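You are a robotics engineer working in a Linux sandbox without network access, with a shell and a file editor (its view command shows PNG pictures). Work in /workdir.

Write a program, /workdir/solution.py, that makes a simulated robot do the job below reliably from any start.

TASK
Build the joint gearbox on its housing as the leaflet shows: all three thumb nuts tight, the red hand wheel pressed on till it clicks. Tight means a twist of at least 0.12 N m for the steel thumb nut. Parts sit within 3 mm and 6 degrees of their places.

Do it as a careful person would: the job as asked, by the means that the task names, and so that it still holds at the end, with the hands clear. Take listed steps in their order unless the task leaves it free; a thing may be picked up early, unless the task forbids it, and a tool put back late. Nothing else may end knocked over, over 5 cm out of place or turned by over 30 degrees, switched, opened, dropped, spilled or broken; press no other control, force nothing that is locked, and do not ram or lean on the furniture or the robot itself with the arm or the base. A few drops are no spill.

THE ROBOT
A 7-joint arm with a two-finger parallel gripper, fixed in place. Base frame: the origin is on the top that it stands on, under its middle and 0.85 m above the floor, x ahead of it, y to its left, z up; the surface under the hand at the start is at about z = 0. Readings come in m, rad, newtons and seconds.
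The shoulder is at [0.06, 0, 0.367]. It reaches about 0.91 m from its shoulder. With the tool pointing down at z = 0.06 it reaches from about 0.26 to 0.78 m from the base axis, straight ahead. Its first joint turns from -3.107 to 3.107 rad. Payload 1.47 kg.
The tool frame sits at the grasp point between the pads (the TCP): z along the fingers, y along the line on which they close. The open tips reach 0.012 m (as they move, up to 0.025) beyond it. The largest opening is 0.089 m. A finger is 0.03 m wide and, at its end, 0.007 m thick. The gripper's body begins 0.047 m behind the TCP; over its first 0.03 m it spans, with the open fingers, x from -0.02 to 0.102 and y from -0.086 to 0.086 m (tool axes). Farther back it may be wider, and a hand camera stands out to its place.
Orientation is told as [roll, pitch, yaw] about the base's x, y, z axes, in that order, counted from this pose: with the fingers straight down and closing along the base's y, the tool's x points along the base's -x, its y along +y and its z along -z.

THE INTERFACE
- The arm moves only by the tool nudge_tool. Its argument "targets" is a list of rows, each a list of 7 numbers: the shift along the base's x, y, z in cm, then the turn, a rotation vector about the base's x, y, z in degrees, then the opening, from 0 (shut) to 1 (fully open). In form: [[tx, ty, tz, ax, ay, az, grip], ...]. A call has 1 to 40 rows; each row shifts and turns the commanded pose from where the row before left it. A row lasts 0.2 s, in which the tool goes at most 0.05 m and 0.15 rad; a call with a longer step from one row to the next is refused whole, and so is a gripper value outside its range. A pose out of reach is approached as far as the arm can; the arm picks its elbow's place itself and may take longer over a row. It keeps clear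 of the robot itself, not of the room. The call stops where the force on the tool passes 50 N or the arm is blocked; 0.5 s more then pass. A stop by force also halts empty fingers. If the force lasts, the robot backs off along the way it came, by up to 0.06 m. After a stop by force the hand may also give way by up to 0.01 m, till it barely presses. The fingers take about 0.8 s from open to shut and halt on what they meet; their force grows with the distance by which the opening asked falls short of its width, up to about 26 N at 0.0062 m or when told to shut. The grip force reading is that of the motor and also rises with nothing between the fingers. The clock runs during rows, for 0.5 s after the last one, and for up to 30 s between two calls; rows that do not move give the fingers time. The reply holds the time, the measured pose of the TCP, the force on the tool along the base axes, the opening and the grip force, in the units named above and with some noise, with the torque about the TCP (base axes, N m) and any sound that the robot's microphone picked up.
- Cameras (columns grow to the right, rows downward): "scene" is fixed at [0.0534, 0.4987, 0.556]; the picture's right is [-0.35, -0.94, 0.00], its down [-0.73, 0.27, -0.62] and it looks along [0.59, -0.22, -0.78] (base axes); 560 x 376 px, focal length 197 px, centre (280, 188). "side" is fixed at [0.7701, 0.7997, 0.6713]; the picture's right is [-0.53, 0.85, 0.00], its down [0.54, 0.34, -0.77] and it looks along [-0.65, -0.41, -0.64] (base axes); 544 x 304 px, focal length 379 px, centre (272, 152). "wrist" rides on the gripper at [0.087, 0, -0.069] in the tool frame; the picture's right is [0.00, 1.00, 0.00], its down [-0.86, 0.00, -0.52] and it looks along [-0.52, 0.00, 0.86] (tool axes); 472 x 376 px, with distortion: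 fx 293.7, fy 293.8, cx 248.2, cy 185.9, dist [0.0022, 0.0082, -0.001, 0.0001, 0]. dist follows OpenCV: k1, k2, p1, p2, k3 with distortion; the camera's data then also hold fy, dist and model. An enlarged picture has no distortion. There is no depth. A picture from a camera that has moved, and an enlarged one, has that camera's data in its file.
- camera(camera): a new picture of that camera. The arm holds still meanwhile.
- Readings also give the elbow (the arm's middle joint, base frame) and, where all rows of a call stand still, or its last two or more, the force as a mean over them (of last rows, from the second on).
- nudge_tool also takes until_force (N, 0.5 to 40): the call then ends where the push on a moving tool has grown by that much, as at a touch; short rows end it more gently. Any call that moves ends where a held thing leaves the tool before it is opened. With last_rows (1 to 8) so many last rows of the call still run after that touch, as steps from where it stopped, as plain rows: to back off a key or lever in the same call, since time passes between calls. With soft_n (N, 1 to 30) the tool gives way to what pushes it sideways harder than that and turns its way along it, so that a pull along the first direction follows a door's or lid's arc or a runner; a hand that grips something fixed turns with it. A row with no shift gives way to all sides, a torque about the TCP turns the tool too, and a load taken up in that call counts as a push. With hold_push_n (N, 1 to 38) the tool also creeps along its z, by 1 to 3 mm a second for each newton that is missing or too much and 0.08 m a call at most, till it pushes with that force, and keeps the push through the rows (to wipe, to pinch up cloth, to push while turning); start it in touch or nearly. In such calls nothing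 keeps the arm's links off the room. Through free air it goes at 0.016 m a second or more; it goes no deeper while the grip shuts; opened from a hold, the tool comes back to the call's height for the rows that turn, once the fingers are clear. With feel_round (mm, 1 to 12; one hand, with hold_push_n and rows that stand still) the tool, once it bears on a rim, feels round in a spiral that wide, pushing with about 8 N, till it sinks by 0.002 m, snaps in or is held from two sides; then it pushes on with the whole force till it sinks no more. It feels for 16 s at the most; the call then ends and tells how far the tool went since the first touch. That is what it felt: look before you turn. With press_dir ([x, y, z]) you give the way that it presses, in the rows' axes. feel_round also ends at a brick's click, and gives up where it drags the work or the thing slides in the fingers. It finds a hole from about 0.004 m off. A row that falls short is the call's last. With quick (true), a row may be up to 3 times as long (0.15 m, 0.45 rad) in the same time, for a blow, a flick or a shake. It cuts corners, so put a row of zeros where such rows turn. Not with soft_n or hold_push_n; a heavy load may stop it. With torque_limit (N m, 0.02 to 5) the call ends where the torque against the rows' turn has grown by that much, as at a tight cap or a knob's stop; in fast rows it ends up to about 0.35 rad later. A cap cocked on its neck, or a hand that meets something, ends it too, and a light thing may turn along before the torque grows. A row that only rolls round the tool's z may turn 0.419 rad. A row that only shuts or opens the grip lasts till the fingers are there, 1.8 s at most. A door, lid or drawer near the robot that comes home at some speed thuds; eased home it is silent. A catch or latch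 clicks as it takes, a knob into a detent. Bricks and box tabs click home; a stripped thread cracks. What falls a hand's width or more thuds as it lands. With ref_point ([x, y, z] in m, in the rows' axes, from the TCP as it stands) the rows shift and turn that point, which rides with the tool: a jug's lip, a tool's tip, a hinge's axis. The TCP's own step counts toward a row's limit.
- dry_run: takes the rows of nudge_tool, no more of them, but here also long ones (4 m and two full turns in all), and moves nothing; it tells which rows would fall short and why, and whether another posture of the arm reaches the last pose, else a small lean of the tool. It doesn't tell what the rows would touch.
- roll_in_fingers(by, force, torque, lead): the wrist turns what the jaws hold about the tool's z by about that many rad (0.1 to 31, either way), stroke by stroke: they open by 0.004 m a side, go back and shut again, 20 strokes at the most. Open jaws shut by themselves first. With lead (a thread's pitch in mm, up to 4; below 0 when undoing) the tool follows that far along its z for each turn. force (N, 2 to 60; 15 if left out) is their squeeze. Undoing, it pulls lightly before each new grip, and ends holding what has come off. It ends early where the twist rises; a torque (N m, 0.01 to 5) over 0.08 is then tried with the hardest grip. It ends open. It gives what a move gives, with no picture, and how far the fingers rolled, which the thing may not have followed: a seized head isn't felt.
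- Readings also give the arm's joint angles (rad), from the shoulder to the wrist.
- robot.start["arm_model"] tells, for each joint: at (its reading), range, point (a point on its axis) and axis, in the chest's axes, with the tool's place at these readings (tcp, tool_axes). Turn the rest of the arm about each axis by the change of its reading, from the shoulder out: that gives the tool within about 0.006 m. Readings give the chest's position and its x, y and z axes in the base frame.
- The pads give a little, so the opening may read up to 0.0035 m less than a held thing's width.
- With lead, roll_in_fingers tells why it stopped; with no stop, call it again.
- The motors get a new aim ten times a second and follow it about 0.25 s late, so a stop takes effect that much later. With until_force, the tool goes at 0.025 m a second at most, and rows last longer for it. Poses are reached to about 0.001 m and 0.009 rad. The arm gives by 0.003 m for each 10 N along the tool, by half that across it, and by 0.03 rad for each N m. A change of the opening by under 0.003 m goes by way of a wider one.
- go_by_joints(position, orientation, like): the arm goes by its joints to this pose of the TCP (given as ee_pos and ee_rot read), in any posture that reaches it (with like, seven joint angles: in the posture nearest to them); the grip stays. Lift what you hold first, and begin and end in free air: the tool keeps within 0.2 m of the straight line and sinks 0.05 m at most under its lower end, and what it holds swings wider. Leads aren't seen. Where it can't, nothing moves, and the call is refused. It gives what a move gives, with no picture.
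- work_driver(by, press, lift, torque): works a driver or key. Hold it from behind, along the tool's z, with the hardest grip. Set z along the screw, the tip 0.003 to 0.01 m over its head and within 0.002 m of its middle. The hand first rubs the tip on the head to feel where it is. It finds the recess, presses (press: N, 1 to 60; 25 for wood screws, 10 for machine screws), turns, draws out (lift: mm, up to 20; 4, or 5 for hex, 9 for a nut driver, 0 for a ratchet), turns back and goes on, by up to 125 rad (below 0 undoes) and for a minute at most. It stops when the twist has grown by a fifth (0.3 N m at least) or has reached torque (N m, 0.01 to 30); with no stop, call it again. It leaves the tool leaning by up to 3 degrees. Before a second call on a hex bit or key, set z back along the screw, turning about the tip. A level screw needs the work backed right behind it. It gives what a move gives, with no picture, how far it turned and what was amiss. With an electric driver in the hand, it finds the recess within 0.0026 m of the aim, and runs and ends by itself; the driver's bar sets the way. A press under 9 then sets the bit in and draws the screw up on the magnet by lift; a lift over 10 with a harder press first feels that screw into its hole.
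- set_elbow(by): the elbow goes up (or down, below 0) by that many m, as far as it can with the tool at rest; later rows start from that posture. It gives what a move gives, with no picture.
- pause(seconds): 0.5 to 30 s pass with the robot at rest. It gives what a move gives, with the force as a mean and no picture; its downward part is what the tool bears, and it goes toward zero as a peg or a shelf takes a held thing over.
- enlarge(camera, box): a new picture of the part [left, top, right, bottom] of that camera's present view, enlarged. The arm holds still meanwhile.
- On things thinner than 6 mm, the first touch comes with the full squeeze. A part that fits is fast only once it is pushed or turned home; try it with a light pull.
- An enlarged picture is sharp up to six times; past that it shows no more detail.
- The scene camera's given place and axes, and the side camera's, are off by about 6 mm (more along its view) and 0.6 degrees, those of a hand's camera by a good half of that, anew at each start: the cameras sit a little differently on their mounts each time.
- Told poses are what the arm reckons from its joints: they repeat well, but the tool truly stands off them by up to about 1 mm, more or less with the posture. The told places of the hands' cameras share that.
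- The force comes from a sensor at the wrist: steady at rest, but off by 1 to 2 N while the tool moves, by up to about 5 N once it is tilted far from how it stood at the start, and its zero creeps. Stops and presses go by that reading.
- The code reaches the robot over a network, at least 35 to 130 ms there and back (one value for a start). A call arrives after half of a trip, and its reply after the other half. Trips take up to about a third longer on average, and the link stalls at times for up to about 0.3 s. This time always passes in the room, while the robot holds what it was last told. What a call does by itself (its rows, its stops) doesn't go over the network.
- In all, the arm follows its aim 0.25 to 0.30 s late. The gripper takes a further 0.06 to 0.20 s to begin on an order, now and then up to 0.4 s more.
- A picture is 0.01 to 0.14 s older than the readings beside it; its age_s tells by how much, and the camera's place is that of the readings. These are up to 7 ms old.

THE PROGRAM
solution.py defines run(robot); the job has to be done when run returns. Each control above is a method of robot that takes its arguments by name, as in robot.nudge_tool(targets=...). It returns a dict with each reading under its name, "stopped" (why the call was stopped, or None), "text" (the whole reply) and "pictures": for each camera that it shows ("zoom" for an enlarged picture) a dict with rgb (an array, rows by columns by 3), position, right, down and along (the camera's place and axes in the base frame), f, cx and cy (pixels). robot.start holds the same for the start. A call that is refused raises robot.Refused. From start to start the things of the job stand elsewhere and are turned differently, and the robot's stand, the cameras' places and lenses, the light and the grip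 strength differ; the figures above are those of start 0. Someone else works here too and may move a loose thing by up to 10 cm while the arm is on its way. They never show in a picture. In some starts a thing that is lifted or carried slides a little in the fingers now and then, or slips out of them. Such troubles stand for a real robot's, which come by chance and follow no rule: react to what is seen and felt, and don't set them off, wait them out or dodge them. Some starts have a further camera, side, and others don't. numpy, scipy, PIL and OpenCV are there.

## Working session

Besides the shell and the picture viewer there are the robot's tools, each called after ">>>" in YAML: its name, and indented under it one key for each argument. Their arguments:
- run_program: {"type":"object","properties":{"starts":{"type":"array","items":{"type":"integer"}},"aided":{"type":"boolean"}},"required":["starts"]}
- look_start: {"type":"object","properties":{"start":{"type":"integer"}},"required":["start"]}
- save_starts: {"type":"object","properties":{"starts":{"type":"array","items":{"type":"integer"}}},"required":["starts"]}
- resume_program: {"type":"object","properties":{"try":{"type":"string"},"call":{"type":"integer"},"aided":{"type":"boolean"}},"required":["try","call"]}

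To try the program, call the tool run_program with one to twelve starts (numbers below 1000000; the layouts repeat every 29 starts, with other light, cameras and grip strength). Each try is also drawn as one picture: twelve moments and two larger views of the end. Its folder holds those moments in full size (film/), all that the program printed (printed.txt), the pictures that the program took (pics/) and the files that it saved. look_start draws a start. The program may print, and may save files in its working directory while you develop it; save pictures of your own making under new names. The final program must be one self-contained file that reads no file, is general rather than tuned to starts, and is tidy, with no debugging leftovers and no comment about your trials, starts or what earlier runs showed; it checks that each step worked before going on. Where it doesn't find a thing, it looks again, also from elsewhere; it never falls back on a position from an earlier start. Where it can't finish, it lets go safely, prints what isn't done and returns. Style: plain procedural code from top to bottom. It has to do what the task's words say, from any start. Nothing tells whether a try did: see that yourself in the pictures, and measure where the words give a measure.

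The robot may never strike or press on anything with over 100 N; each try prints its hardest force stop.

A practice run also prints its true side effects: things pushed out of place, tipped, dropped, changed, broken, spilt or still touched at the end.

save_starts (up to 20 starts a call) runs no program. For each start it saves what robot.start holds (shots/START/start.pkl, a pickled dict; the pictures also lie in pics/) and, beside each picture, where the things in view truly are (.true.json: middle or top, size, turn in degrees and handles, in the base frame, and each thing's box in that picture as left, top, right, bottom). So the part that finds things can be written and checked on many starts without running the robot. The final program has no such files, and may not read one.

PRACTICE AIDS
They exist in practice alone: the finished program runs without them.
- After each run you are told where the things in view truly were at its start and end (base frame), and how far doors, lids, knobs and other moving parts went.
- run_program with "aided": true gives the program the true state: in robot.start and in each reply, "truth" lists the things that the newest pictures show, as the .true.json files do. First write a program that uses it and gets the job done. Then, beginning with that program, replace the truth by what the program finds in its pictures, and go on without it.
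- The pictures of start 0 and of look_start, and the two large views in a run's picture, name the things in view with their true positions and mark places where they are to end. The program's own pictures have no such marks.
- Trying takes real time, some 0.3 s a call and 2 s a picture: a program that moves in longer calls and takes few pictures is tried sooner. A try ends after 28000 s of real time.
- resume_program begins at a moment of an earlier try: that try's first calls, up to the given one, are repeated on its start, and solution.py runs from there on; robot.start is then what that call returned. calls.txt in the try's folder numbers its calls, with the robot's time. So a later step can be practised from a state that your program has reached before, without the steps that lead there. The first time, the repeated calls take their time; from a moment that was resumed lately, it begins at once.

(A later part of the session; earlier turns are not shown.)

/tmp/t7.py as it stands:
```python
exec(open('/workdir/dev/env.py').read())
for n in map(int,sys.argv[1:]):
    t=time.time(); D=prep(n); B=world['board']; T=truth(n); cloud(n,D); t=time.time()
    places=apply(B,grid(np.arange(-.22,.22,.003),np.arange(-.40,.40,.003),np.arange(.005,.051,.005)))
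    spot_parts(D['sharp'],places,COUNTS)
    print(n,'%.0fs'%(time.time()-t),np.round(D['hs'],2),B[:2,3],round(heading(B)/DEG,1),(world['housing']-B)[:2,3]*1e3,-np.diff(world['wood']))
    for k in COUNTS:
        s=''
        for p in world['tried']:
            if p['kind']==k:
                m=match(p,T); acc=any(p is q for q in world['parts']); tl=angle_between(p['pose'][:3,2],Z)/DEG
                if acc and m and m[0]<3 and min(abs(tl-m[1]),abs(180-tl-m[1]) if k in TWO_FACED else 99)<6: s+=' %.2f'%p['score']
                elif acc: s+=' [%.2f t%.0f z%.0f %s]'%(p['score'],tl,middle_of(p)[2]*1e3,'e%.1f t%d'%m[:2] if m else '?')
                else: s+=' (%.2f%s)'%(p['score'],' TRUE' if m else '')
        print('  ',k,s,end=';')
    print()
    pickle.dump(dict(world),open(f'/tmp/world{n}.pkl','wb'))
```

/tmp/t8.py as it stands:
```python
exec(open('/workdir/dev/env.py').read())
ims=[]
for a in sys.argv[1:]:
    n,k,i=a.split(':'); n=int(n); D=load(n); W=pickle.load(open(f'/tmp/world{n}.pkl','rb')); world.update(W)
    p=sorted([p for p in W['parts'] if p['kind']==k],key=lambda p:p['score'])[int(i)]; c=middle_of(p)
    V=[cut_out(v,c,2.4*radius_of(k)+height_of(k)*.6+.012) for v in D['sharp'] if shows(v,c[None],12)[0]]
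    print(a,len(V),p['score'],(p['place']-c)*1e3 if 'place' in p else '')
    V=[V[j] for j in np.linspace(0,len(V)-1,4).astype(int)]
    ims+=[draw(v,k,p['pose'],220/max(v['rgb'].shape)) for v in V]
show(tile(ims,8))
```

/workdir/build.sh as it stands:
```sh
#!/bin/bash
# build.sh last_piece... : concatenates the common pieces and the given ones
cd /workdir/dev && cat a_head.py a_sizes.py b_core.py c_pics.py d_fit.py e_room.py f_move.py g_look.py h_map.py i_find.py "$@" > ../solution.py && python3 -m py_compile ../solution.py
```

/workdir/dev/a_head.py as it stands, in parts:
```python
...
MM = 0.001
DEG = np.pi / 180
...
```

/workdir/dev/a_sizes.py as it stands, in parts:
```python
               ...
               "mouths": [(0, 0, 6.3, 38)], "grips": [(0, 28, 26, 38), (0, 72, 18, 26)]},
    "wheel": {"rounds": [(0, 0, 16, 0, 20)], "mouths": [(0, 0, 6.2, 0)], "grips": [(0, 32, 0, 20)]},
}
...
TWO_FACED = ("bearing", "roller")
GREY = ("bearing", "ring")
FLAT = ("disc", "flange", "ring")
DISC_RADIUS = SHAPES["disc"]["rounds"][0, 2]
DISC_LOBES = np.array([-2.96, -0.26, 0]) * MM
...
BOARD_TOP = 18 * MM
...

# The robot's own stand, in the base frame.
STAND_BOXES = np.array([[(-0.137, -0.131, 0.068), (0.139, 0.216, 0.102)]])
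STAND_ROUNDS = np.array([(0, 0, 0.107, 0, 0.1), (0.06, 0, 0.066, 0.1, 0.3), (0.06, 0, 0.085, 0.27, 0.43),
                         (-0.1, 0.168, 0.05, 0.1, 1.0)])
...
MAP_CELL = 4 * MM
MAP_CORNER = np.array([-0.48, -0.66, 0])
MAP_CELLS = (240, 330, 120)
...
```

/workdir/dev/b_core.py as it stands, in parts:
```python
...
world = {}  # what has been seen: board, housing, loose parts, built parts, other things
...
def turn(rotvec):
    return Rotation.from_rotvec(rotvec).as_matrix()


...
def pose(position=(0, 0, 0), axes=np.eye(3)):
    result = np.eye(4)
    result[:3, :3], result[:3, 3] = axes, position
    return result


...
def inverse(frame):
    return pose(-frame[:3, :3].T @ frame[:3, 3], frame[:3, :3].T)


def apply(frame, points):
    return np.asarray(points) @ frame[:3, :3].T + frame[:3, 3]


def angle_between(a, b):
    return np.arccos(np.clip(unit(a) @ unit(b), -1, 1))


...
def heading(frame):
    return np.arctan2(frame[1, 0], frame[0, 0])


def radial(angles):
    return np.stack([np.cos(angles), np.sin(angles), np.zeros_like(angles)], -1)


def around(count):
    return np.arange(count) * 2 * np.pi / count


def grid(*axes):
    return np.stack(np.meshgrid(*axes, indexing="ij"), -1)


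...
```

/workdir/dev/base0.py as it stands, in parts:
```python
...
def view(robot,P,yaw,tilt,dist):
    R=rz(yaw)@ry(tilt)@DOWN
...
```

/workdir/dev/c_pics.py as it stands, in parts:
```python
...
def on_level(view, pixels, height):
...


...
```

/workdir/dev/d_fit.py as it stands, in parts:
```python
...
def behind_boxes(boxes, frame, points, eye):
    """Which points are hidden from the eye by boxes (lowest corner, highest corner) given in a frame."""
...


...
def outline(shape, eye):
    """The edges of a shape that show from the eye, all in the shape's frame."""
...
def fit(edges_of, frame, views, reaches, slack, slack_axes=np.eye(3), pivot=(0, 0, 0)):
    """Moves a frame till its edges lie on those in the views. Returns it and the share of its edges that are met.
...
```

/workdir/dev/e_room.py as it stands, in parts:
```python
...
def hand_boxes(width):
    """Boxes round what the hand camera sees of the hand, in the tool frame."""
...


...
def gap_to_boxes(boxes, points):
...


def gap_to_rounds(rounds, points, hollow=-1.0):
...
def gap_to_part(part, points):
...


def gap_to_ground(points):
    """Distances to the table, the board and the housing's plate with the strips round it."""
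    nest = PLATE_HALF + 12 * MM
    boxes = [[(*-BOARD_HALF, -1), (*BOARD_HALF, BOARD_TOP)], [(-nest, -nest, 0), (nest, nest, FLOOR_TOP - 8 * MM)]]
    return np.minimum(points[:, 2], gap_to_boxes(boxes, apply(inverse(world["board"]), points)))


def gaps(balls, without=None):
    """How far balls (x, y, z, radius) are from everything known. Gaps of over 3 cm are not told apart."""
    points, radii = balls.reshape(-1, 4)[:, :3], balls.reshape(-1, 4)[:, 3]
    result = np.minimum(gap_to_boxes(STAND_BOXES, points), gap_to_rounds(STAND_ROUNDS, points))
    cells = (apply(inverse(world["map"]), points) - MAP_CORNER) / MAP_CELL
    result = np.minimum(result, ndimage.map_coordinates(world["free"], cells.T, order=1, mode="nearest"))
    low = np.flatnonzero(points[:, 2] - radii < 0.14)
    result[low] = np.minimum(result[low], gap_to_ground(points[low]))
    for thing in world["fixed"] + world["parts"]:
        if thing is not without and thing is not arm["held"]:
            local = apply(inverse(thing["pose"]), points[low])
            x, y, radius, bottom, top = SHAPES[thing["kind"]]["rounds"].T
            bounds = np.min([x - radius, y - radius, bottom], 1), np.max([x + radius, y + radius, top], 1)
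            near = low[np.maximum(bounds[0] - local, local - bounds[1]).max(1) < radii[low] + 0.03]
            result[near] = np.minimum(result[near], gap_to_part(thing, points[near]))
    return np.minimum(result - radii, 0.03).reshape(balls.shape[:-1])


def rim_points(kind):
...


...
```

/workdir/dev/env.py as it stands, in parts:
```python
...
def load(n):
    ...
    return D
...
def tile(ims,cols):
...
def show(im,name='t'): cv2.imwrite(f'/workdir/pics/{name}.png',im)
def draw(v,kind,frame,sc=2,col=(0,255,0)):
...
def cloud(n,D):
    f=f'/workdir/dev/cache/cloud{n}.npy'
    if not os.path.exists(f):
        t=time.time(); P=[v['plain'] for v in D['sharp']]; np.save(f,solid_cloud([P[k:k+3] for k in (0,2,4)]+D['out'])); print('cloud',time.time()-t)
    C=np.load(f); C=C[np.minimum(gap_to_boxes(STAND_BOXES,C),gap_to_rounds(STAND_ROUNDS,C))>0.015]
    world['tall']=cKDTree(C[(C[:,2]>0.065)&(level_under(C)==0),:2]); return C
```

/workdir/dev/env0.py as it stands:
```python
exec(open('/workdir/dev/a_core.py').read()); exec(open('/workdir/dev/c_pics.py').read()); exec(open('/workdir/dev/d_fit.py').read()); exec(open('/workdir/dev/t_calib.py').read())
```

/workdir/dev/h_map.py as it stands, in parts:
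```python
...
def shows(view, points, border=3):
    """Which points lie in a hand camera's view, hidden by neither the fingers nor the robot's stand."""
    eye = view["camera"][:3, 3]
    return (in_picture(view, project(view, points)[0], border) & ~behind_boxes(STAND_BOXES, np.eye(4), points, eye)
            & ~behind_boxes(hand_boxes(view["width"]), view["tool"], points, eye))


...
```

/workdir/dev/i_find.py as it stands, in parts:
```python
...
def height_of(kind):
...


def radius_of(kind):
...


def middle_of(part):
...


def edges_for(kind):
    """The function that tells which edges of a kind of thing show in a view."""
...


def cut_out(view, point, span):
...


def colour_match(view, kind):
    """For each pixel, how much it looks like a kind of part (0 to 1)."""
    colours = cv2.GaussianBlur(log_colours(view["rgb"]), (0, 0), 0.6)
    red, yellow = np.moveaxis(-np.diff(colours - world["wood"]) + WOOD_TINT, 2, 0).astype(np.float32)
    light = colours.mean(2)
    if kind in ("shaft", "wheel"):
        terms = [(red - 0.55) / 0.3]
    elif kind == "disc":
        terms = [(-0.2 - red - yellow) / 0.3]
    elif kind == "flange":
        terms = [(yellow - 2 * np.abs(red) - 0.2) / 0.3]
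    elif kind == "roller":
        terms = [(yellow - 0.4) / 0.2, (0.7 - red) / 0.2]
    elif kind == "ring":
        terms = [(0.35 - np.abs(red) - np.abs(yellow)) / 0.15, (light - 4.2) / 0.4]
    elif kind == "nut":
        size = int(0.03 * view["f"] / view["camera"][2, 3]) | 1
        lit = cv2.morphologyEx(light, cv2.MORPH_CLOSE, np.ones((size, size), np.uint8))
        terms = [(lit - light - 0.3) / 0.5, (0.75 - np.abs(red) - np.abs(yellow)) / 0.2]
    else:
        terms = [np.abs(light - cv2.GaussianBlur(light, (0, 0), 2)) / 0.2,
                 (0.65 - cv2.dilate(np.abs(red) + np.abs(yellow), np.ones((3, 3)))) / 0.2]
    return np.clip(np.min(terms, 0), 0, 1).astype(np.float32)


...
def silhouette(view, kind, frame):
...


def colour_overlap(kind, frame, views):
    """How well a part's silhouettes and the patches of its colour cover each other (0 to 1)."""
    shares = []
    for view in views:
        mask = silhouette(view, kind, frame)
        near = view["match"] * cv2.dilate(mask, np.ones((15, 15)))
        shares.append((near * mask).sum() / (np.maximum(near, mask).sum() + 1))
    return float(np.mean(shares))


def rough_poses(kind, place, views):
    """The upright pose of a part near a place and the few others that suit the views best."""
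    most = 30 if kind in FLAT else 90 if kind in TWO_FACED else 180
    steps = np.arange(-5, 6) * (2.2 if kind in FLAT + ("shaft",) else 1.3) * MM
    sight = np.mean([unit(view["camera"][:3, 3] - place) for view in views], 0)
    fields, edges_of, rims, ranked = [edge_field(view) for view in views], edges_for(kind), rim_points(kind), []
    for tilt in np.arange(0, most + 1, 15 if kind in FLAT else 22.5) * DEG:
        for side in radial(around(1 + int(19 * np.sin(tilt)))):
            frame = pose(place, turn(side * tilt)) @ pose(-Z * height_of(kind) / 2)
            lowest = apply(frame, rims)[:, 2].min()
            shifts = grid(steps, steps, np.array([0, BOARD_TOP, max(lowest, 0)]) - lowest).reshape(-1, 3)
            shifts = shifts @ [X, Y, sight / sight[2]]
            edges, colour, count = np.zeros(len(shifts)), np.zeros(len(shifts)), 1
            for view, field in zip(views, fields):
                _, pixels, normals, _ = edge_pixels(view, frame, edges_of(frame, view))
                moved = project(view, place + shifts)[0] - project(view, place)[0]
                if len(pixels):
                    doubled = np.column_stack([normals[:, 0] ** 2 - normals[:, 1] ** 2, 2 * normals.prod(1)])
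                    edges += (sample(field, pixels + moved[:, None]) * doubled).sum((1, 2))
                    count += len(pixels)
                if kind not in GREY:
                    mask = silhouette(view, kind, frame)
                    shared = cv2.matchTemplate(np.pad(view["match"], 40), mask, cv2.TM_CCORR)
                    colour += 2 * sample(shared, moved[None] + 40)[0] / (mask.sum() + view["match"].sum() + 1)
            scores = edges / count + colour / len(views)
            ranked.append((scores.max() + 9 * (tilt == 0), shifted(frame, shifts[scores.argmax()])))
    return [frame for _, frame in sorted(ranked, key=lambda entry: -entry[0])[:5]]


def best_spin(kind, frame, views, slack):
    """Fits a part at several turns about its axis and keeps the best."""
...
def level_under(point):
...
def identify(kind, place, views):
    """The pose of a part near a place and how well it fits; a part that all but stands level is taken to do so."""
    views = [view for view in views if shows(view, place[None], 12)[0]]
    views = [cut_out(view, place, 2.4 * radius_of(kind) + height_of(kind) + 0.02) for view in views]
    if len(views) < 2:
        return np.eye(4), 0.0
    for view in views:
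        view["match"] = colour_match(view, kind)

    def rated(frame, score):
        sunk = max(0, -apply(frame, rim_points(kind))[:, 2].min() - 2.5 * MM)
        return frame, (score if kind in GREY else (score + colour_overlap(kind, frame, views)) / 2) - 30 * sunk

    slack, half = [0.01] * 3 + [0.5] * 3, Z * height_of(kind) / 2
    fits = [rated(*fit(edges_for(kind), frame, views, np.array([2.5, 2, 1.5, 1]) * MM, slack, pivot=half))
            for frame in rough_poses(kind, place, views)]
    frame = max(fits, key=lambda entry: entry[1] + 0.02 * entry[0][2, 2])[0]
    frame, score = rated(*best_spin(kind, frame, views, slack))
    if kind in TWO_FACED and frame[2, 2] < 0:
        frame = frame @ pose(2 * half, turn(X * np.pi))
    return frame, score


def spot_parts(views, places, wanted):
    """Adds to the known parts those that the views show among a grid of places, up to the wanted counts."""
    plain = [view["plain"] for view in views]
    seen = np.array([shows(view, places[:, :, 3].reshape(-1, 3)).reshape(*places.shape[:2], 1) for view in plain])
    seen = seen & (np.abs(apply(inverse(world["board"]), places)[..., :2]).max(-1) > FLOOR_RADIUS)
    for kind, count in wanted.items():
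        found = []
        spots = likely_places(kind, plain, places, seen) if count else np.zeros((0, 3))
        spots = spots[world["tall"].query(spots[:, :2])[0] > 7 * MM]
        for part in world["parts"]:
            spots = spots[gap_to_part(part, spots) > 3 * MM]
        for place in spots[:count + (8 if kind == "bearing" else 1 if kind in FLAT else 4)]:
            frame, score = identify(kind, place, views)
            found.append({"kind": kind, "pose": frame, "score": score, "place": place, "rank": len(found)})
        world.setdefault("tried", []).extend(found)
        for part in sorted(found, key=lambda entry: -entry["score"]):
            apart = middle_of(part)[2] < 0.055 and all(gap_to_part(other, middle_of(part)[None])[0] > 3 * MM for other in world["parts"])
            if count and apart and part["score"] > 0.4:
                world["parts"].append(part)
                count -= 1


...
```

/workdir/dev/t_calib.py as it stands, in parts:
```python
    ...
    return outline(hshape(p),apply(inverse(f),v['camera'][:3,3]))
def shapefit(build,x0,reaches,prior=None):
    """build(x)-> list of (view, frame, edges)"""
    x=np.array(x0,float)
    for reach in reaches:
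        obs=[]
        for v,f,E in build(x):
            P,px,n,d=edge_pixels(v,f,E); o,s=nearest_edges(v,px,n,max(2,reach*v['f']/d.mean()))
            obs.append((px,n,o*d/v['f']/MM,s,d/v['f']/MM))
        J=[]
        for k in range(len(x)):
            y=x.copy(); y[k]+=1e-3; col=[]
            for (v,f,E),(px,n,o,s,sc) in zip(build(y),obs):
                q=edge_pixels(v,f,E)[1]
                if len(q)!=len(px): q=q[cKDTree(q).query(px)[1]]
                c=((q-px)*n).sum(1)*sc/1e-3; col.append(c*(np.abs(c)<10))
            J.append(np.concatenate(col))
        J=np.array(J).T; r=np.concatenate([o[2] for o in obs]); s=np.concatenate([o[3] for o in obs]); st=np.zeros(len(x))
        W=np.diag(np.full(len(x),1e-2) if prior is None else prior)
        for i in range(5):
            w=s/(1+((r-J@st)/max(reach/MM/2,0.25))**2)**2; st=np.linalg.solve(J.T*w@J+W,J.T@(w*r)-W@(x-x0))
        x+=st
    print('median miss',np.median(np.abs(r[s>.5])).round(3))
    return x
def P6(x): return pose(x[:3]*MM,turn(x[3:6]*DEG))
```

```bash
cd /workdir && sed -i 's/^    ims+=.*/    for v in V:\n        sc=170\/max(v["rgb"].shape); ims+=[draw(v,k,p["pose"],sc),cv2.resize((colour_match(v,k)*255).astype(np.uint8),None,fx=sc,fy=sc)]/; s/np.linspace(0,len(V)-1,4)/np.linspace(0,len(V)-1,5)/; s/tile(ims,8)/tile(ims,10)/' /tmp/t8.py && python3 /tmp/t8.py 0:shaft:0 4:shaft:0 1:nut:0 8:nut:0 4:roller:0 7:bearing:0
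```

```text
0:shaft:0 5 0.4720102116284154 [2.824 1.37  0.664]
4:shaft:0 7 0.5893287899349493 [16.307 -2.486 -8.377]
1:nut:0 5 0.6593135253393434 [-0.516 -1.157  2.194]
8:nut:0 4 0.645938588111318 [-0.058  1.044  2.747]
4:roller:0 6 0.6788201098323847 [-0.247  1.528 -2.312]
7:bearing:0 3 0.6255768425810162 [-1.441 -0.673  5.602]
```

View /workdir/pics/t.png

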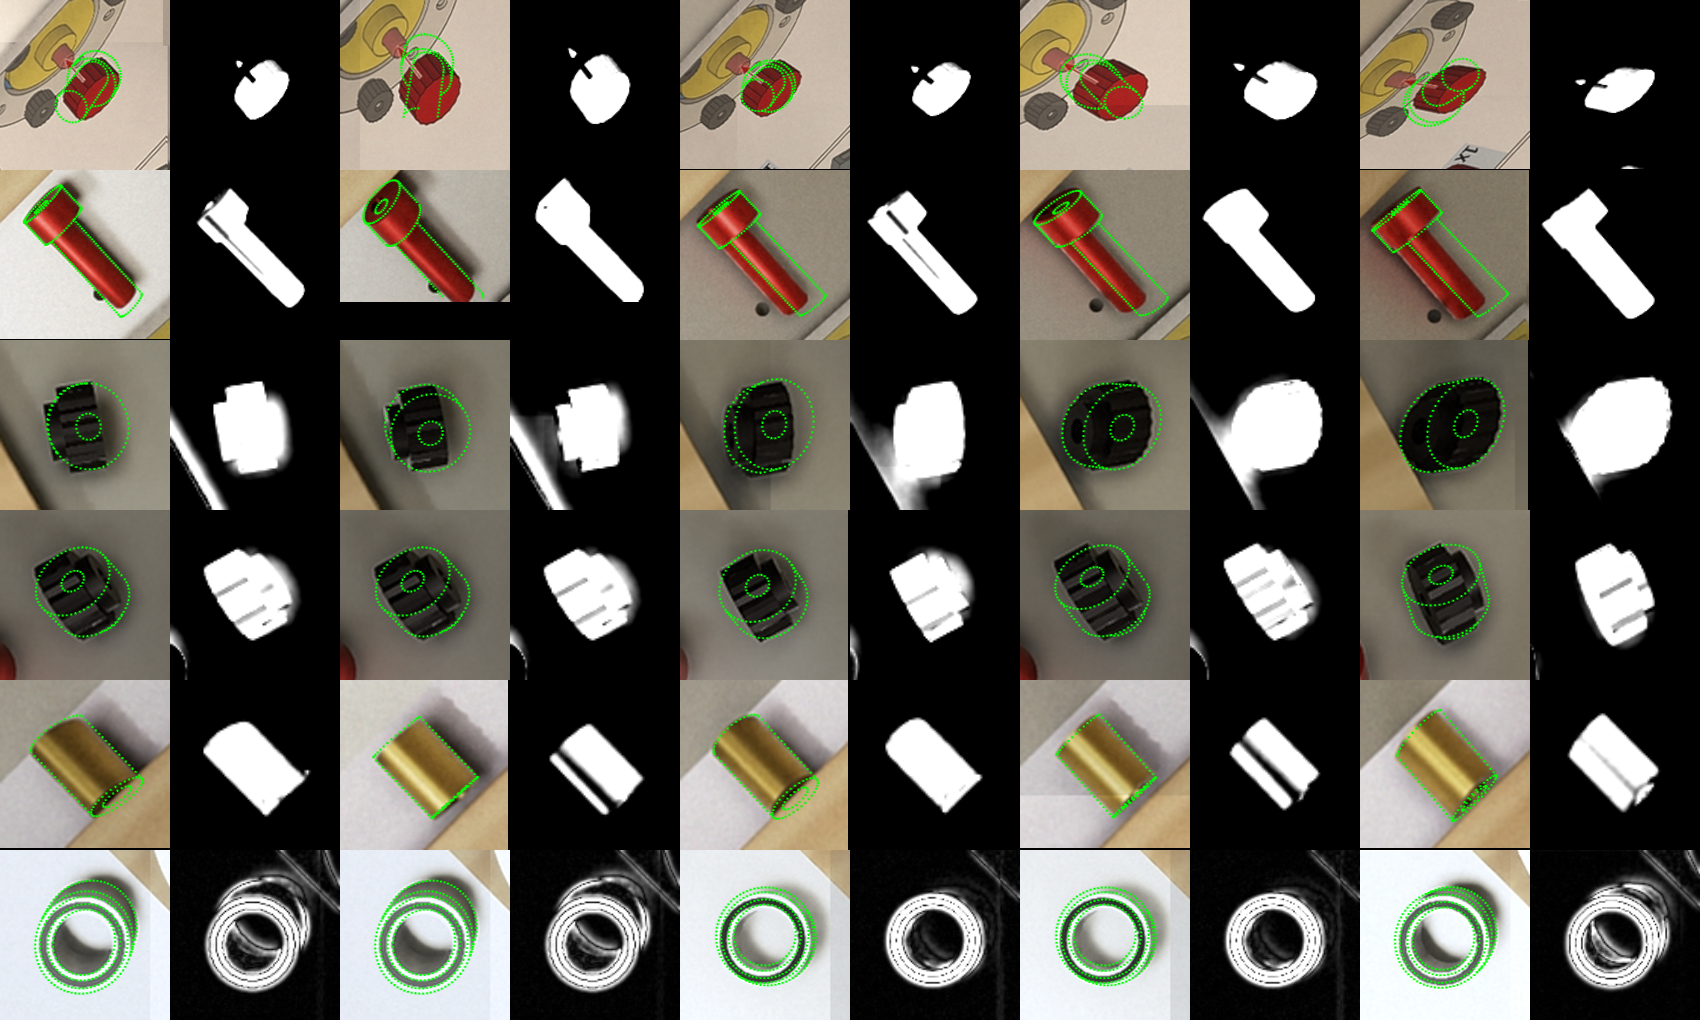

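```bash
cd /workdir && python3 - <<'E'
s=open('dev/i_find.py').read()
s=s.replace('''        terms = [(lit - light - 0.3) / 0.5, (0.75 - np.abs(red) - np.abs(yellow)) / 0.2]
''','''        dark = cv2.erode(cv2.blur(light, (size // 3, size // 3)), np.ones((size, size), np.uint8))
        terms = [(lit - light - 0.3) / 0.3, ((lit - light) / np.maximum(lit - dark, 0.1) - 0.5) / 0.15,
                 (0.75 - np.abs(red) - np.abs(yellow)) / 0.2]
''')
s=s.replace('''    for tilt in np.arange(0, most + 1, 15 if kind in FLAT else 22.5) * DEG:
        for side in radial(around(1 + int(19 * np.sin(tilt)))):
            frame = pose(place, turn(side * tilt)) @ pose(-Z * height_of(kind) / 2)
''','''    for axes in turns:
        if True:
            frame = pose(place, axes) @ pose(-Z * height_of(kind) / 2)
''')
a=s.index("        if True:\n"); b=s.index("    return [frame for _, frame in sorted(ranked")
body=s[a:b].split("\n",1)[1]
s=s[:a]+"".join(l[4:]+"\n" for l in body.splitlines())+s[b:]
s=s.replace('''def rough_poses(kind, place, views):
    """The upright pose of a part near a place and the few others that suit the views best."""
    most = 30 if kind in FLAT else 90 if kind in TWO_FACED else 180
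''','''def rough_poses(kind, place, views, turns):
    """For each turn of a part, the pose near a place that suits the views best; the best of them first."""
''')
s=s.replace("scores.max() + 9 * (tilt == 0)","scores.max()").replace("-entry[0])[:5]]","-entry[0])]")
old=s[s.index("    slack, half = [0.01]"):s.index("    if kind in TWO_FACED and")]
new='''    half, loose = Z * height_of(kind) / 2, [0.01] * 3 + [0.5] * 3
    spins = turn(np.outer(around(4 if kind == "shaft" else 1), Z))
    frame, score = rated(*best_spin(kind, rough_poses(kind, place, views, spins)[0], views, LEVEL))
    if score < 0.78 or kind in FLAT:
        most = 30 if kind in FLAT else 90 if kind in TWO_FACED else 180
        turns = [turn(side * tilt) for tilt in np.arange(15, most + 1, 15 if kind in FLAT else 25) * DEG
                 for side in radial(around(4 + int(16 * np.sin(tilt))))]
        turns = [turn(nod) @ rough[:3, :3] @ spin for rough in rough_poses(kind, place, views, turns)[:4]
                 for nod in np.array([0 * Z, Z, -Z]) * 6 * DEG for spin in spins]
        fits = [rated(*fit(edges_for(kind), rough, views, np.array([2.5, 2, 1.5, 1]) * MM, loose, pivot=half))
                for rough in rough_poses(kind, place, views, turns)[:8]]
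        leaning, rival = rated(*best_spin(kind, max(fits, key=lambda entry: entry[1])[0], views, loose))
        if rival > score + 0.02 and angle_between(leaning[:3, 2], Z) > (3 if kind in FLAT else 8) * DEG:
            frame, score = leaning, rival
'''
s=s.replace(old,new)
s=s.replace('''            found.append({"kind": kind, "pose": frame, "score": score, "place": place, "rank": len(found)})
''','''            found.append({"kind": kind, "pose": frame, "score": score, "place": place, "rank": len(found)})
            if len(found) == count and min(part["score"] for part in found) > 0.7:
                break
''')
open('dev/i_find.py','w').write(s)
s=open('dev/a_sizes.py').read()
s=s.replace('DISC_RADIUS =','LEVEL = [0.01, 0.01, 0.01, 1e-5, 1e-5, 0.5]  # the slack of a fit that keeps a part\'s axis as it is\nDISC_RADIUS =',1)
s=s.replace('(0, 0, 16, 0, 20)], "mouths": [(0, 0, 6.2, 0)], "grips": [(0, 32, 0, 20)]','(0, 0, 15.7, 0, 18)], "mouths": [(0, 0, 6.2, 0)], "grips": [(0, 31.4, 0, 18)]')
open('dev/a_sizes.py','w').write(s)
E
sed -i 's/C\[:,2\]>0.065/C[:,2]>0.08/' dev/env.py; ./build.sh x_survey.py
python3 - <<'E'
s=open('/tmp/t7.py').read()
s=s.replace("m[0]<3 and","m[0]<(6 if k=='shaft' else 4) and").replace("else: s+=' (%.2f%s)'%(p['score'],' TRUE' if m else '')","elif not m: bad=max(bad,p['score'])").replace("s=''","s='';bad=0").replace("print('  ',k,s,end=';')","print(' ',k,s,'(%.2f)'%bad if bad else '',end=';')").replace(",np.round(D['hs'],2),B[:2,3],round(heading(B)/DEG,1),(world['housing']-B)[:2,3]*1e3,-np.diff(world['wood']))",",end='')")
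open('/workdir/dev/t_find.py','w').write(s)
E
export OMP_NUM_THREADS=1 OPENBLAS_NUM_THREADS=1; (python3 dev/t_find.py 0 1 3 10 12 16 > /tmp/o1 2>&1 &  python3 dev/t_find.py 4 7 8 21 22 23 > /tmp/o2 2>&1; wait; cat /tmp/o1 /tmp/o2)
```

```text
0 49s  disc  0.80 ;  flange  0.91 ;  ring  0.89 ;  wheel  [0.82 t38 z18 ?] ;  shaft  0.77 (0.55);  roller  0.79 0.76 0.81 0.86 0.84 0.84 0.82 0.66 0.86 (0.60);  nut  0.77 0.80 [0.75 t0 z23 ?] ;  bearing  0.88 (0.52);
1 53s  disc  0.81 ;  flange  0.89 ;  ring  0.86 ;  wheel  [0.69 t0 z7 ?] (0.46);  shaft  0.79 ;  roller  0.76 0.79 0.79 0.77 0.74 0.80 0.69 0.80 [0.67 t82 z7 e1.7 t90] (0.60);  nut  0.73 [0.70 t0 z24 ?] 0.81 (0.56);  bearing  0.82 (0.55);
3 20s  disc  0.80 ;  flange  0.93 ;  ring  0.84 ;  wheel  [0.72 t11 z10 ?] ;  shaft  0.84 ;  roller  0.84 0.78 0.82 0.82 0.82 0.86 0.86 0.84 0.80 (0.60);  nut  0.82 0.75 [0.75 t0 z23 ?] ;  bearing  0.76 ;
cloud 15.618165016174316
10 40s  disc  0.78 ;  flange  0.84 ;  ring  0.89 ;  wheel  [0.69 t40 z18 ?] (0.44);  shaft  0.80 ;  roller  0.83 0.81 0.79 0.83 0.76 0.82 0.80 0.74 0.73 (0.57);  nut  0.75 0.75 [0.76 t89 z11 ?] ;  bearing  0.87 (0.69);
cloud 15.895110845565796
12 55s  disc  0.76 ;  flange  0.85 ;  ring  0.82 ;  wheel  [0.71 t0 z8 ?] ;  shaft  0.79 (0.44);  roller  [0.61 t40 z11 e4.5 t90] 0.78 0.78 0.79 0.71 0.70 0.82 0.77 0.66 (0.57);  nut  0.72 [0.72 t0 z24 ?] 0.71 ;  bearing  [0.65 t63 z35 ?] (0.47);
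cloud 19.650901556015015
16 44s  disc  0.81 ;  flange  0.91 ;  ring  0.95 ;  wheel  [0.81 t90 z16 ?] ;  shaft  0.85 (0.51);  roller  0.82 0.88 0.84 0.82 0.85 0.86 0.87 0.75 0.76 (0.61);  nut  0.83 [0.82 t0 z6 ?] 0.80 ;  bearing  0.79 (0.58);
4 78s  disc  0.76 ;  flange  0.89 ;  ring  0.89 ;  wheel  [0.64 t0 z27 ?] (0.46);  shaft  0.64 (0.52);  roller  0.72 0.80 0.78 0.77 [0.74 t82 z6 e2.0 t90] 0.68 0.72 0.72 0.73 (0.57);  nut  0.73 [0.66 t0 z25 ?] 0.70 (0.51);  bearing  0.86 (0.45);
7 50s  disc  0.82 ;  flange  0.92 ;  ring  0.94 ;  wheel  [0.71 t0 z8 ?] ;  shaft  0.84 (0.52);  roller  0.82 0.82 0.84 0.85 0.86 0.89 0.79 0.87 0.73 (0.58);  nut  0.80 [0.82 t0 z23 ?] [0.62 t0 z6 e5.2 t57] (0.51);  bearing  [0.64 t9 z6 e1.6 t0] (0.47);
8 45s  disc  0.81 ;  flange  0.93 ;  ring  0.95 ;  wheel  [0.61 t11 z30 ?] (0.46);  shaft  0.79 (0.53);  roller  0.83 0.69 0.83 0.72 0.78 0.83 0.70 0.88 0.81 (0.59);  nut  0.79 0.81 [0.54 t0 z6 ?] (0.59);  bearing  0.81 ;
cloud 19.539862394332886
21 50s  disc  0.78 ;  flange  0.92 ;  ring  0.94 ;  wheel  [0.64 t14 z31 ?] (0.51);  shaft  0.80 (0.56);  roller  0.70 0.81 0.86 0.82 0.78 0.78 0.80 0.83 [0.77 t84 z5 e2.6 t90] (0.62);  nut  0.79 [0.80 t0 z24 ?] 0.75 ;  bearing  0.82 (0.60);
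cloud 15.81389594078064
22 45s  disc  0.79 ;  flange  0.90 ;  ring  0.87 ;  wheel  [0.72 t0 z8 ?] ;  shaft  0.77 ;  roller  0.81 0.78 0.78 0.82 0.69 0.84 0.80 0.64 0.67 (0.56);  nut  0.75 0.78 [0.73 t0 z25 ?] ;  bearing  0.69 (0.55);
cloud 18.359078407287598
23 55s  disc  0.73 ;  flange  0.91 ;  ring  0.89 ;  wheel  [0.68 t0 z24 ?] (0.49);  shaft  0.78 (0.54);  roller  0.71 0.71 0.74 0.76 0.78 0.83 0.75 0.73 0.73 ;  nut  0.74 [0.76 t0 z24 ?] 0.81 ;  bearing  0.62 (0.49);
```

```bash
cd /workdir
cat > /tmp/t9.py <<'E'
exec(open('/workdir/dev/env.py').read())
src=open('dev/t_calib.py').read(); exec(src[src.index('def shapefit'):])
for n in (0,1,3,7,10,12,16,22):
    D=load(n); W=pickle.load(open(f'/tmp/world{n}.pkl','rb')); world.update(W)
    p=[p for p in W['parts'] if p['kind']=='wheel'][0]; c=middle_of(p); V=[cut_out(v,c,0.08) for v in D['sharp'] if shows(v,c[None],42)[0]]
    up=p['pose'][2,2]>0.95; F=pose(p['pose'][:3,3]) if up else p['pose']
    def build(x):
        f=F@P6(x[:6]); sh=dict(rounds=np.array([(0,0,x[6],0,x[7])])*MM,mouths=np.array([(0,0,x[8],0)])*MM)
        return [(v,f,outline(sh,apply(inverse(f),v['camera'][:3,3]))) for v in V]
    x=shapefit(build,[0]*6+[15.7,18,6.2],np.array([2,1.5,1,1,1])*MM,[.01]*3+[1e3 if up else .01]*2+[1,.01,.01,.01]); print(n,x,(F@P6(x[:6]))[2,3]*1e3)
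E
python3 /tmp/t9.py | grep -v median;  python3 /tmp/t8.py 8:wheel:0 16:wheel:0 7:nut:0 8:nut:0 12:roller:0 12:bearing:0
```

```text
0 [-0.086  0.512 -0.126  0.764 -2.083  0.    16.537 17.905  6.2  ] 10.524016563462622
1 [-0.291  0.147  1.469  0.001 -0.    -0.    16.549 17.962  6.2  ] -0.3384214064553223
3 [ 1.538 -1.778  5.602 -0.    -0.    -0.    16.639  9.685  6.2  ] 6.925281775225428
7 [-1.153  0.613 -0.445 -0.001  0.    -0.    16.607 17.594  6.2  ] -1.5604487558324245
10 [-1.315 -0.289 -0.345  2.409  2.619  0.    16.7   17.905  6.2  ] 10.699170910941023
12 [ 0.716  0.927 -0.046 -0.001 -0.001  0.    16.578 17.13   6.2  ] -1.0343333579055005
16 [ 0.3   -0.343 -0.009 -0.209  0.045 -0.    16.281 18.009  6.002] 15.90961024896114
22 [-0.576  0.576  0.718 -0.     0.    -0.    16.517 17.241  6.2  ] -0.016391921511874227
8:wheel:0 6 0.6143032084235498 [ -0.228   4.283 -14.526]
16:wheel:0 6 0.8148572894776652 [ 3.317 -0.473 -1.333]
7:nut:0 4 0.6191389940184747 [ 1.862  1.822 -0.875]
8:nut:0 4 0.5382633768678952 [-0.176  0.668  3.6  ]
12:roller:0 4 0.6137641959139135 [-2.048  1.106 -6.442]
12:bearing:0 2 0.6497510205356344 [-7.928 -4.425 14.615]
```

View /workdir/pics/t.png

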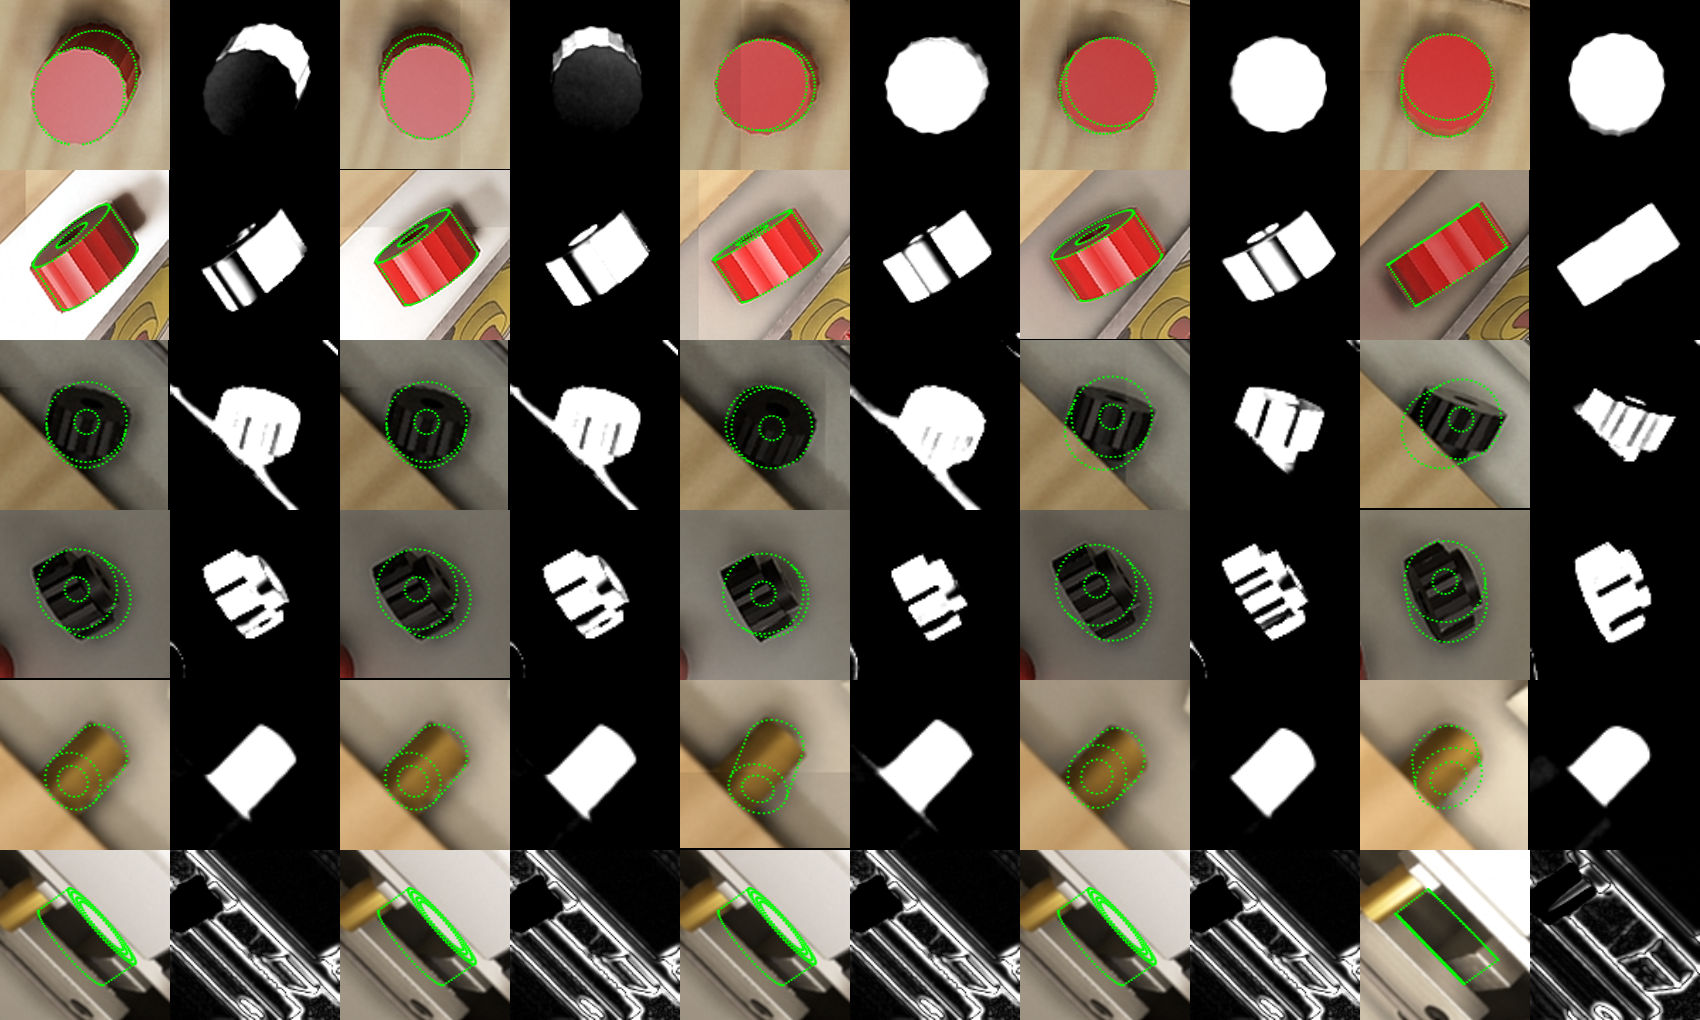

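```bash
cd /workdir && python3 - <<'E'
s=open('dev/i_find.py').read()
s=s.replace("terms = [(red - 0.55) / 0.3]","terms = [(red - yellow - 0.25) / 0.2, (red - 0.3) / 0.15]")
s=s.replace('''        terms = [np.abs(light - cv2.GaussianBlur(light, (0, 0), 2)) / 0.2,
''','''        terms = [np.sqrt(np.abs(cv2.cornerMinEigenVal(light, 11))) / 0.1,
''')
s=s.replace('''        view["match"] = colour_match(view, kind)
''','''        view["match"] = cv2.morphologyEx(colour_match(view, kind), cv2.MORPH_CLOSE, np.ones((5, 5)))
        pixels = grid(*map(np.arange, view["match"].shape))[..., ::-1]
        view["hidden"] = (level_under(on_level(view, pixels, BOARD_TOP)) > place[2]) * (1 - view["match"])
''')
s=s.replace('''        mask = silhouette(view, kind, frame)
        near =''','''        mask = silhouette(view, kind, frame) * (1 - view["hidden"])
        near =''')
s=s.replace('np.pad(view["match"], 40)','np.pad(view["match"] + 0.4 * view["hidden"], 40)')
s=s.replace('''        sunk = max(0, -apply(frame, rim_points(kind))[:, 2].min() - 2.5 * MM)
        return frame, (score if kind in GREY else (score + colour_overlap(kind, frame, views)) / 2) - 30 * sunk
''','''        rims = apply(frame, rim_points(kind))
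        gap = min([gap_to_ground(rims).min()] + [gap_to_part(other, rims).min() for other in world["fixed"] + world["parts"]])
        score = score if kind in GREY else (score + colour_overlap(kind, frame, views)) / 2
        return frame, score - 25 * max(0, abs(gap) - 2.5 * MM)
''')
s=s.replace('''        spots = spots[world["tall"].query(spots[:, :2])[0] > 7 * MM]
''','''        tall = other_things(max(2 * radius_of(kind), height_of(kind)) + 12 * MM)
        spots = spots[cKDTree(tall[:, :2]).query(spots[:, :2])[0] > 6 * MM]
''')
s=s.replace('''            if len(found) == count and min(part["score"] for part in found) > 0.7:
''','''            if sum(part["score"] > 0.72 for part in found) >= count + (count > 1):
''').replace('(8 if kind == "bearing"','(14 if kind == "bearing"').replace('middle_of(part)[2] < 0.055 and ','')
open('dev/i_find.py','w').write(s)
s=open('dev/a_sizes.py').read()
s=s.replace('15.7','16.5').replace('31.4','33')
s=s.replace("\n# The robot's own stand",'''# The board, the housing's plate with the strips round it, and the two sticks under the ring, in the board's frame.
BOARD_BOXES = np.array([[(-125, -310, -100), (125, 310, 18)], [(-84, -84, 0), (84, 84, 29)],
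                        [(11, -302, 0), (20, -169, 26)], [(91, -302, 0), (100, -169, 26)]]) * MM

# The robot's own stand''')
open('dev/a_sizes.py','w').write(s)
s=open('dev/e_room.py').read()
old=s[s.index('    """Distances to the table'):s.index("def gaps(")]
s=s.replace(old,'''    return np.minimum(points[:, 2], gap_to_boxes(BOARD_BOXES, apply(inverse(world["board"]), points)))


''')
open('dev/e_room.py','w').write(s)
s=open('dev/h_map.py').read()
s=s.replace('''            & ~behind_boxes(hand_boxes(view["width"]), view["tool"], points, eye))''','''            & ~behind_boxes(BOARD_BOXES[:1] - 3 * MM * Z, world["board"], points, eye)
            & ~behind_boxes(hand_boxes(view["width"]), view["tool"], points, eye))''').replace("hidden by neither the fingers nor the robot's stand","and are not behind the fingers, the board or the robot's stand")
s+='''

def other_things(above):
    """The solid points over a height that belong neither to the board and the parts nor to the robot."""
    points = world["cloud"][world["cloud"][:, 2] > above]
    points = points[np.minimum(gap_to_boxes(STAND_BOXES, points), gap_to_rounds(STAND_ROUNDS, points)) > 0.02]
    points = points[gap_to_boxes(BOARD_BOXES[:1], apply(inverse(world["board"]), points) * [1, 1, 0]) > 12 * MM]
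    for part in world["parts"]:
        points = points[gap_to_part(part, points) > np.where(points[:, 2] < 0.04, 8 * MM, 4 * MM)]
    return points


def build_map():
    """Works out how far each cell round the board is from the other things, which count as solid down to the table."""
    points = world["cloud"] = other_things(0.018)
    points = points[cKDTree(points).query_ball_point(points, 0.02, return_length=True) >= 20]
    cells = np.unique(np.round((apply(inverse(world["board"]), points) - MAP_CORNER) / MAP_CELL), axis=0)
    ends = cells[cKDTree(cells).query_pairs(0.05 / MAP_CELL, output_type="ndarray")[::7]]
    cells = np.round(np.vstack([cells, *np.linspace(ends[:, 0], ends[:, 1], 6)[1:-1]])).astype(int)
    cells = cells[((cells[:, :2] >= 0) & (cells[:, :2] < MAP_CELLS[:2])).all(1)]
    tops = np.full(MAP_CELLS[:2], -1)
    np.maximum.at(tops, tuple(cells[:, :2].T), cells[:, 2])
    beside = np.stack([cv2.distanceTransform((tops < level).astype(np.uint8), cv2.DIST_L2, 5)
                       for level in range(MAP_CELLS[2])]).clip(0, 99)
    free = beside.copy()
    for up in range(1, 28):
        free[up:] = np.minimum(free[up:], np.sqrt(beside[:-up] ** 2 + up ** 2))
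    world["map"], world["free"] = world["board"], np.moveaxis(free, 0, 2) * MAP_CELL - MM
'''
open('dev/h_map.py','w').write(s)
s=open('dev/env.py').read()
s=s[:s.index("    C=np.load(f)")]+"    world['cloud']=np.load(f)\n"
open('dev/env.py','w').write(s)
E
./build.sh x_survey.py
export OMP_NUM_THREADS=1 OPENBLAS_NUM_THREADS=1; (python3 dev/t_find.py 0 1 3 10 12 16 > /tmp/o1 2>&1 &  python3 dev/t_find.py 4 7 8 21 22 23 > /tmp/o2 2>&1; wait; cat /tmp/o1 /tmp/o2 | sed 's/  disc.*ring  0... ;//')
```

```text
0 32s  wheel  [0.91 t40 z17 ?] ;  shaft  0.80 (0.56);  roller  0.80 0.77 0.82 0.90 0.86 0.86 0.86 0.77 0.89 (0.40);  nut  0.79 0.82 [0.77 t0 z23 ?] (0.55);  bearing  0.88 (0.45);
1 48s  wheel  [0.85 t0 z9 ?] ;  shaft  0.81 ;  roller  0.77 0.80 0.80 0.78 0.75 0.83 0.76 0.83 0.84 (0.47);  nut  0.75 [0.72 t0 z24 ?] 0.82 (0.54);  bearing  [0.55 t0 z24 e4.6 t0] (0.49);
3 38s  wheel  [0.90 t0 z8 ?] ;  shaft  0.84 ;  roller  0.85 0.81 0.82 0.83 0.87 0.87 0.85 0.86 0.83 ;  nut  0.83 0.81 [0.77 t0 z23 ?] (0.57);  bearing  0.61 (0.47);
10 42s  wheel  [0.87 t42 z17 ?] ;  shaft  0.80 ;  roller  0.83 0.81 0.79 0.84 0.76 0.83 0.80 0.75 0.85 (0.46);  nut  0.76 0.76 [0.80 t89 z11 ?] (0.49);  bearing  0.87 (0.46);
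12 55s  wheel  [0.90 t0 z7 ?] ;  shaft  0.78 ;  roller  0.85 0.79 0.78 0.79 0.72 0.70 0.83 0.85 0.66 (0.25);  nut  0.74 [0.73 t0 z24 ?] 0.73 (0.52);  bearing  0.56 (0.48);
16 46s  wheel  [0.90 t90 z17 ?] ;  shaft  0.85 ;  roller  0.89 0.90 0.85 0.84 0.86 0.89 0.90 0.83 0.85 (0.50);  nut  0.86 [0.84 t0 z6 ?] 0.82 (0.44);  bearing  [0.59 t11 z7 e3.4 t0] (0.54);
4 48s  wheel  [0.83 t0 z28 ?] ;  shaft  0.67 (0.54);  roller  0.74 0.81 0.79 0.78 0.80 0.76 0.74 0.79 0.74 (0.48);  nut  0.74 [0.69 t0 z25 ?] 0.72 (0.53);  bearing  0.86 (0.40);
7 46s  wheel  [0.93 t0 z7 ?] ;  shaft  0.87 (0.56);  roller  0.86 0.89 0.85 0.89 0.89 0.90 0.80 0.89 0.74 (0.51);  nut  0.81 [0.84 t0 z23 ?] [0.70 t0 z6 e5.4 t57] (0.44);  bearing  0.61 (0.46);
8 26s  wheel  [0.89 t0 z27 ?] ;  shaft  0.83 ;  roller  0.83 0.72 0.84 0.73 0.78 0.83 0.77 0.90 0.85 (0.45);  nut  0.81 0.85 [0.59 t0 z6 ?] (0.46);  bearing  0.82 (0.14);
21 45s  wheel  [0.89 t0 z27 ?] ;  shaft  0.80 ;  roller  0.71 0.89 0.87 0.83 0.84 0.79 0.81 0.87 0.86 (0.48);  nut  0.80 [0.82 t0 z24 ?] 0.78 (0.48);  bearing  0.61 (0.43);
22 47s  wheel  [0.89 t0 z8 ?] ;  shaft  0.78 ;  roller  0.82 0.79 0.81 0.82 0.69 0.86 0.80 0.64 0.67 (0.48);  nut  0.77 0.79 [0.74 t0 z25 ?] (0.50);  bearing  0.68 (0.39);
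23 60s  wheel  [0.83 t0 z26 ?] ;  shaft  0.79 (0.55);  roller  0.72 0.72 0.75 0.76 0.79 0.83 0.83 0.75 0.76 (0.40);  nut  0.75 [0.77 t0 z24 ?] 0.82 (0.42);  bearing  0.82 (0.44);
```

```bash
cd /workdir && cat > /tmp/t10.py <<'E'
exec(open('/workdir/dev/env.py').read())
ims=[]
for a in sys.argv[1:]:
    n,k,i=a.split(':'); n=int(n); D=load(n); W=pickle.load(open(f'/tmp/world{n}.pkl','rb')); world.update(W)
    p=sorted([p for p in W['parts'] if p['kind']==k],key=lambda p:p['score'])[int(i)]; world['parts']=[q for q in W['parts'] if q is not p]
    print(a,'place off',(p['place']-middle_of(p))*1e3,p['rank'])
    rec=[]; f0=fit
    def spy(e,fr,views,*aa,**kk):
        r=f0(e,fr,views,*aa,**kk); rec.append((fr,r,views)); return r
    S.fit=spy; identify(k,p['place'],D['sharp']); S.fit=f0
    for fr,r,V in rec[:9]:
        print('  ',fr[:3,2],'->',r[0][:3,2],'e%.2f c%.2f'%(r[1],colour_overlap(k,r[0],V)),'gap%.1f'%(gap_to_ground(apply(r[0],rim_points(k))).min()*1e3))
    for fr,r,V in rec[1:3]:
        ims+=[draw(v,k,r[0],190/max(v['rgb'].shape)) for v in (V*2)[:4]]
show(tile(ims,8))
E
python3 /tmp/t10.py 8:nut:0 7:nut:0 1:bearing:0
```

```text
8:nut:0 place off [-0.176  0.668  3.6  ] 2
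   [0. 0. 1.] -> [0. 0. 1.] e0.51 c0.67 gap-0.6
   [ 0.163 -0.201  0.966] -> [ 0.223 -0.293  0.93 ] e0.50 c0.70 gap-2.3
   [ 0.183 -0.183  0.966] -> [ 0.225 -0.297  0.928] e0.51 c0.70 gap-1.5
   [ 0.201 -0.163  0.966] -> [ 0.232 -0.276  0.933] e0.50 c0.70 gap-1.4
   [ 0.027 -0.257  0.966] -> [ 0.055 -0.349  0.936] e0.55 c0.70 gap-4.2
   [-0.183  0.183  0.966] -> [-0.209  0.234  0.95 ] e0.52 c0.68 gap0.3
   [-0.163  0.201  0.966] -> [-0.165  0.248  0.955] e0.51 c0.68 gap0.9
   [-0.201  0.163  0.966] -> [-0.189  0.232  0.954] e0.52 c0.68 gap0.2
   [ 0.583 -0.694  0.423] -> [ 0.509 -0.734  0.451] e0.50 c0.69 gap-2.1
7:nut:0 place off [ 1.896  1.948 -0.734] 2
   [0. 0. 1.] -> [-0. -0.  1.] e0.60 c0.81 gap-1.3
   [ 0.257 -0.027  0.966] -> [0.133 0.047 0.99 ] e0.57 c0.79 gap-0.3
   [ 0.259 -0.     0.966] -> [0.133 0.046 0.99 ] e0.58 c0.79 gap-0.3
   [0.257 0.027 0.966] -> [0.149 0.048 0.988] e0.56 c0.79 gap-0.3
   [-0.027 -0.257  0.966] -> [ 0.004 -0.132  0.991] e0.58 c0.79 gap-1.6
   [ 0.    -0.259  0.966] -> [-0.018 -0.101  0.995] e0.59 c0.80 gap-1.5
   [ 0.027 -0.257  0.966] -> [-0.019 -0.057  0.998] e0.59 c0.80 gap-1.5
   [-0.163 -0.201  0.966] -> [-0.006 -0.141  0.99 ] e0.59 c0.79 gap-1.7
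   [-0.201 -0.163  0.966] -> [-0.021 -0.127  0.992] e0.59 c0.79 gap-1.5
1:bearing:0 place off [ 7.94  -1.562 -3.757] 7
   [0. 0. 1.] -> [-0. -0.  1.] e0.55 c0.56 gap-0.2
   [-0.257  0.027  0.966] -> [-0.263  0.053  0.963] e0.64 c0.58 gap-2.0
   [-0.259  0.     0.966] -> [-0.312  0.032  0.95 ] e0.63 c0.58 gap-2.4
   [-0.257 -0.027  0.966] -> [-0.275 -0.017  0.961] e0.64 c0.58 gap-2.4
   [-0.638 -0.077  0.766] -> [-0.531 -0.11   0.84 ] e0.54 c0.54 gap-12.5
   [-0.627 -0.143  0.766] -> [-0.561 -0.133  0.817] e0.52 c0.53 gap-11.7
   [-0.608 -0.208  0.766] -> [-0.562 -0.202  0.802] e0.52 c0.54 gap-10.9
   [-0.201  0.163  0.966] -> [-0.165  0.174  0.971] e0.67 c0.57 gap-1.7
   [-0.201 -0.163  0.966] -> [-0.032 -0.145  0.989] e0.58 c0.54 gap-7.0
```

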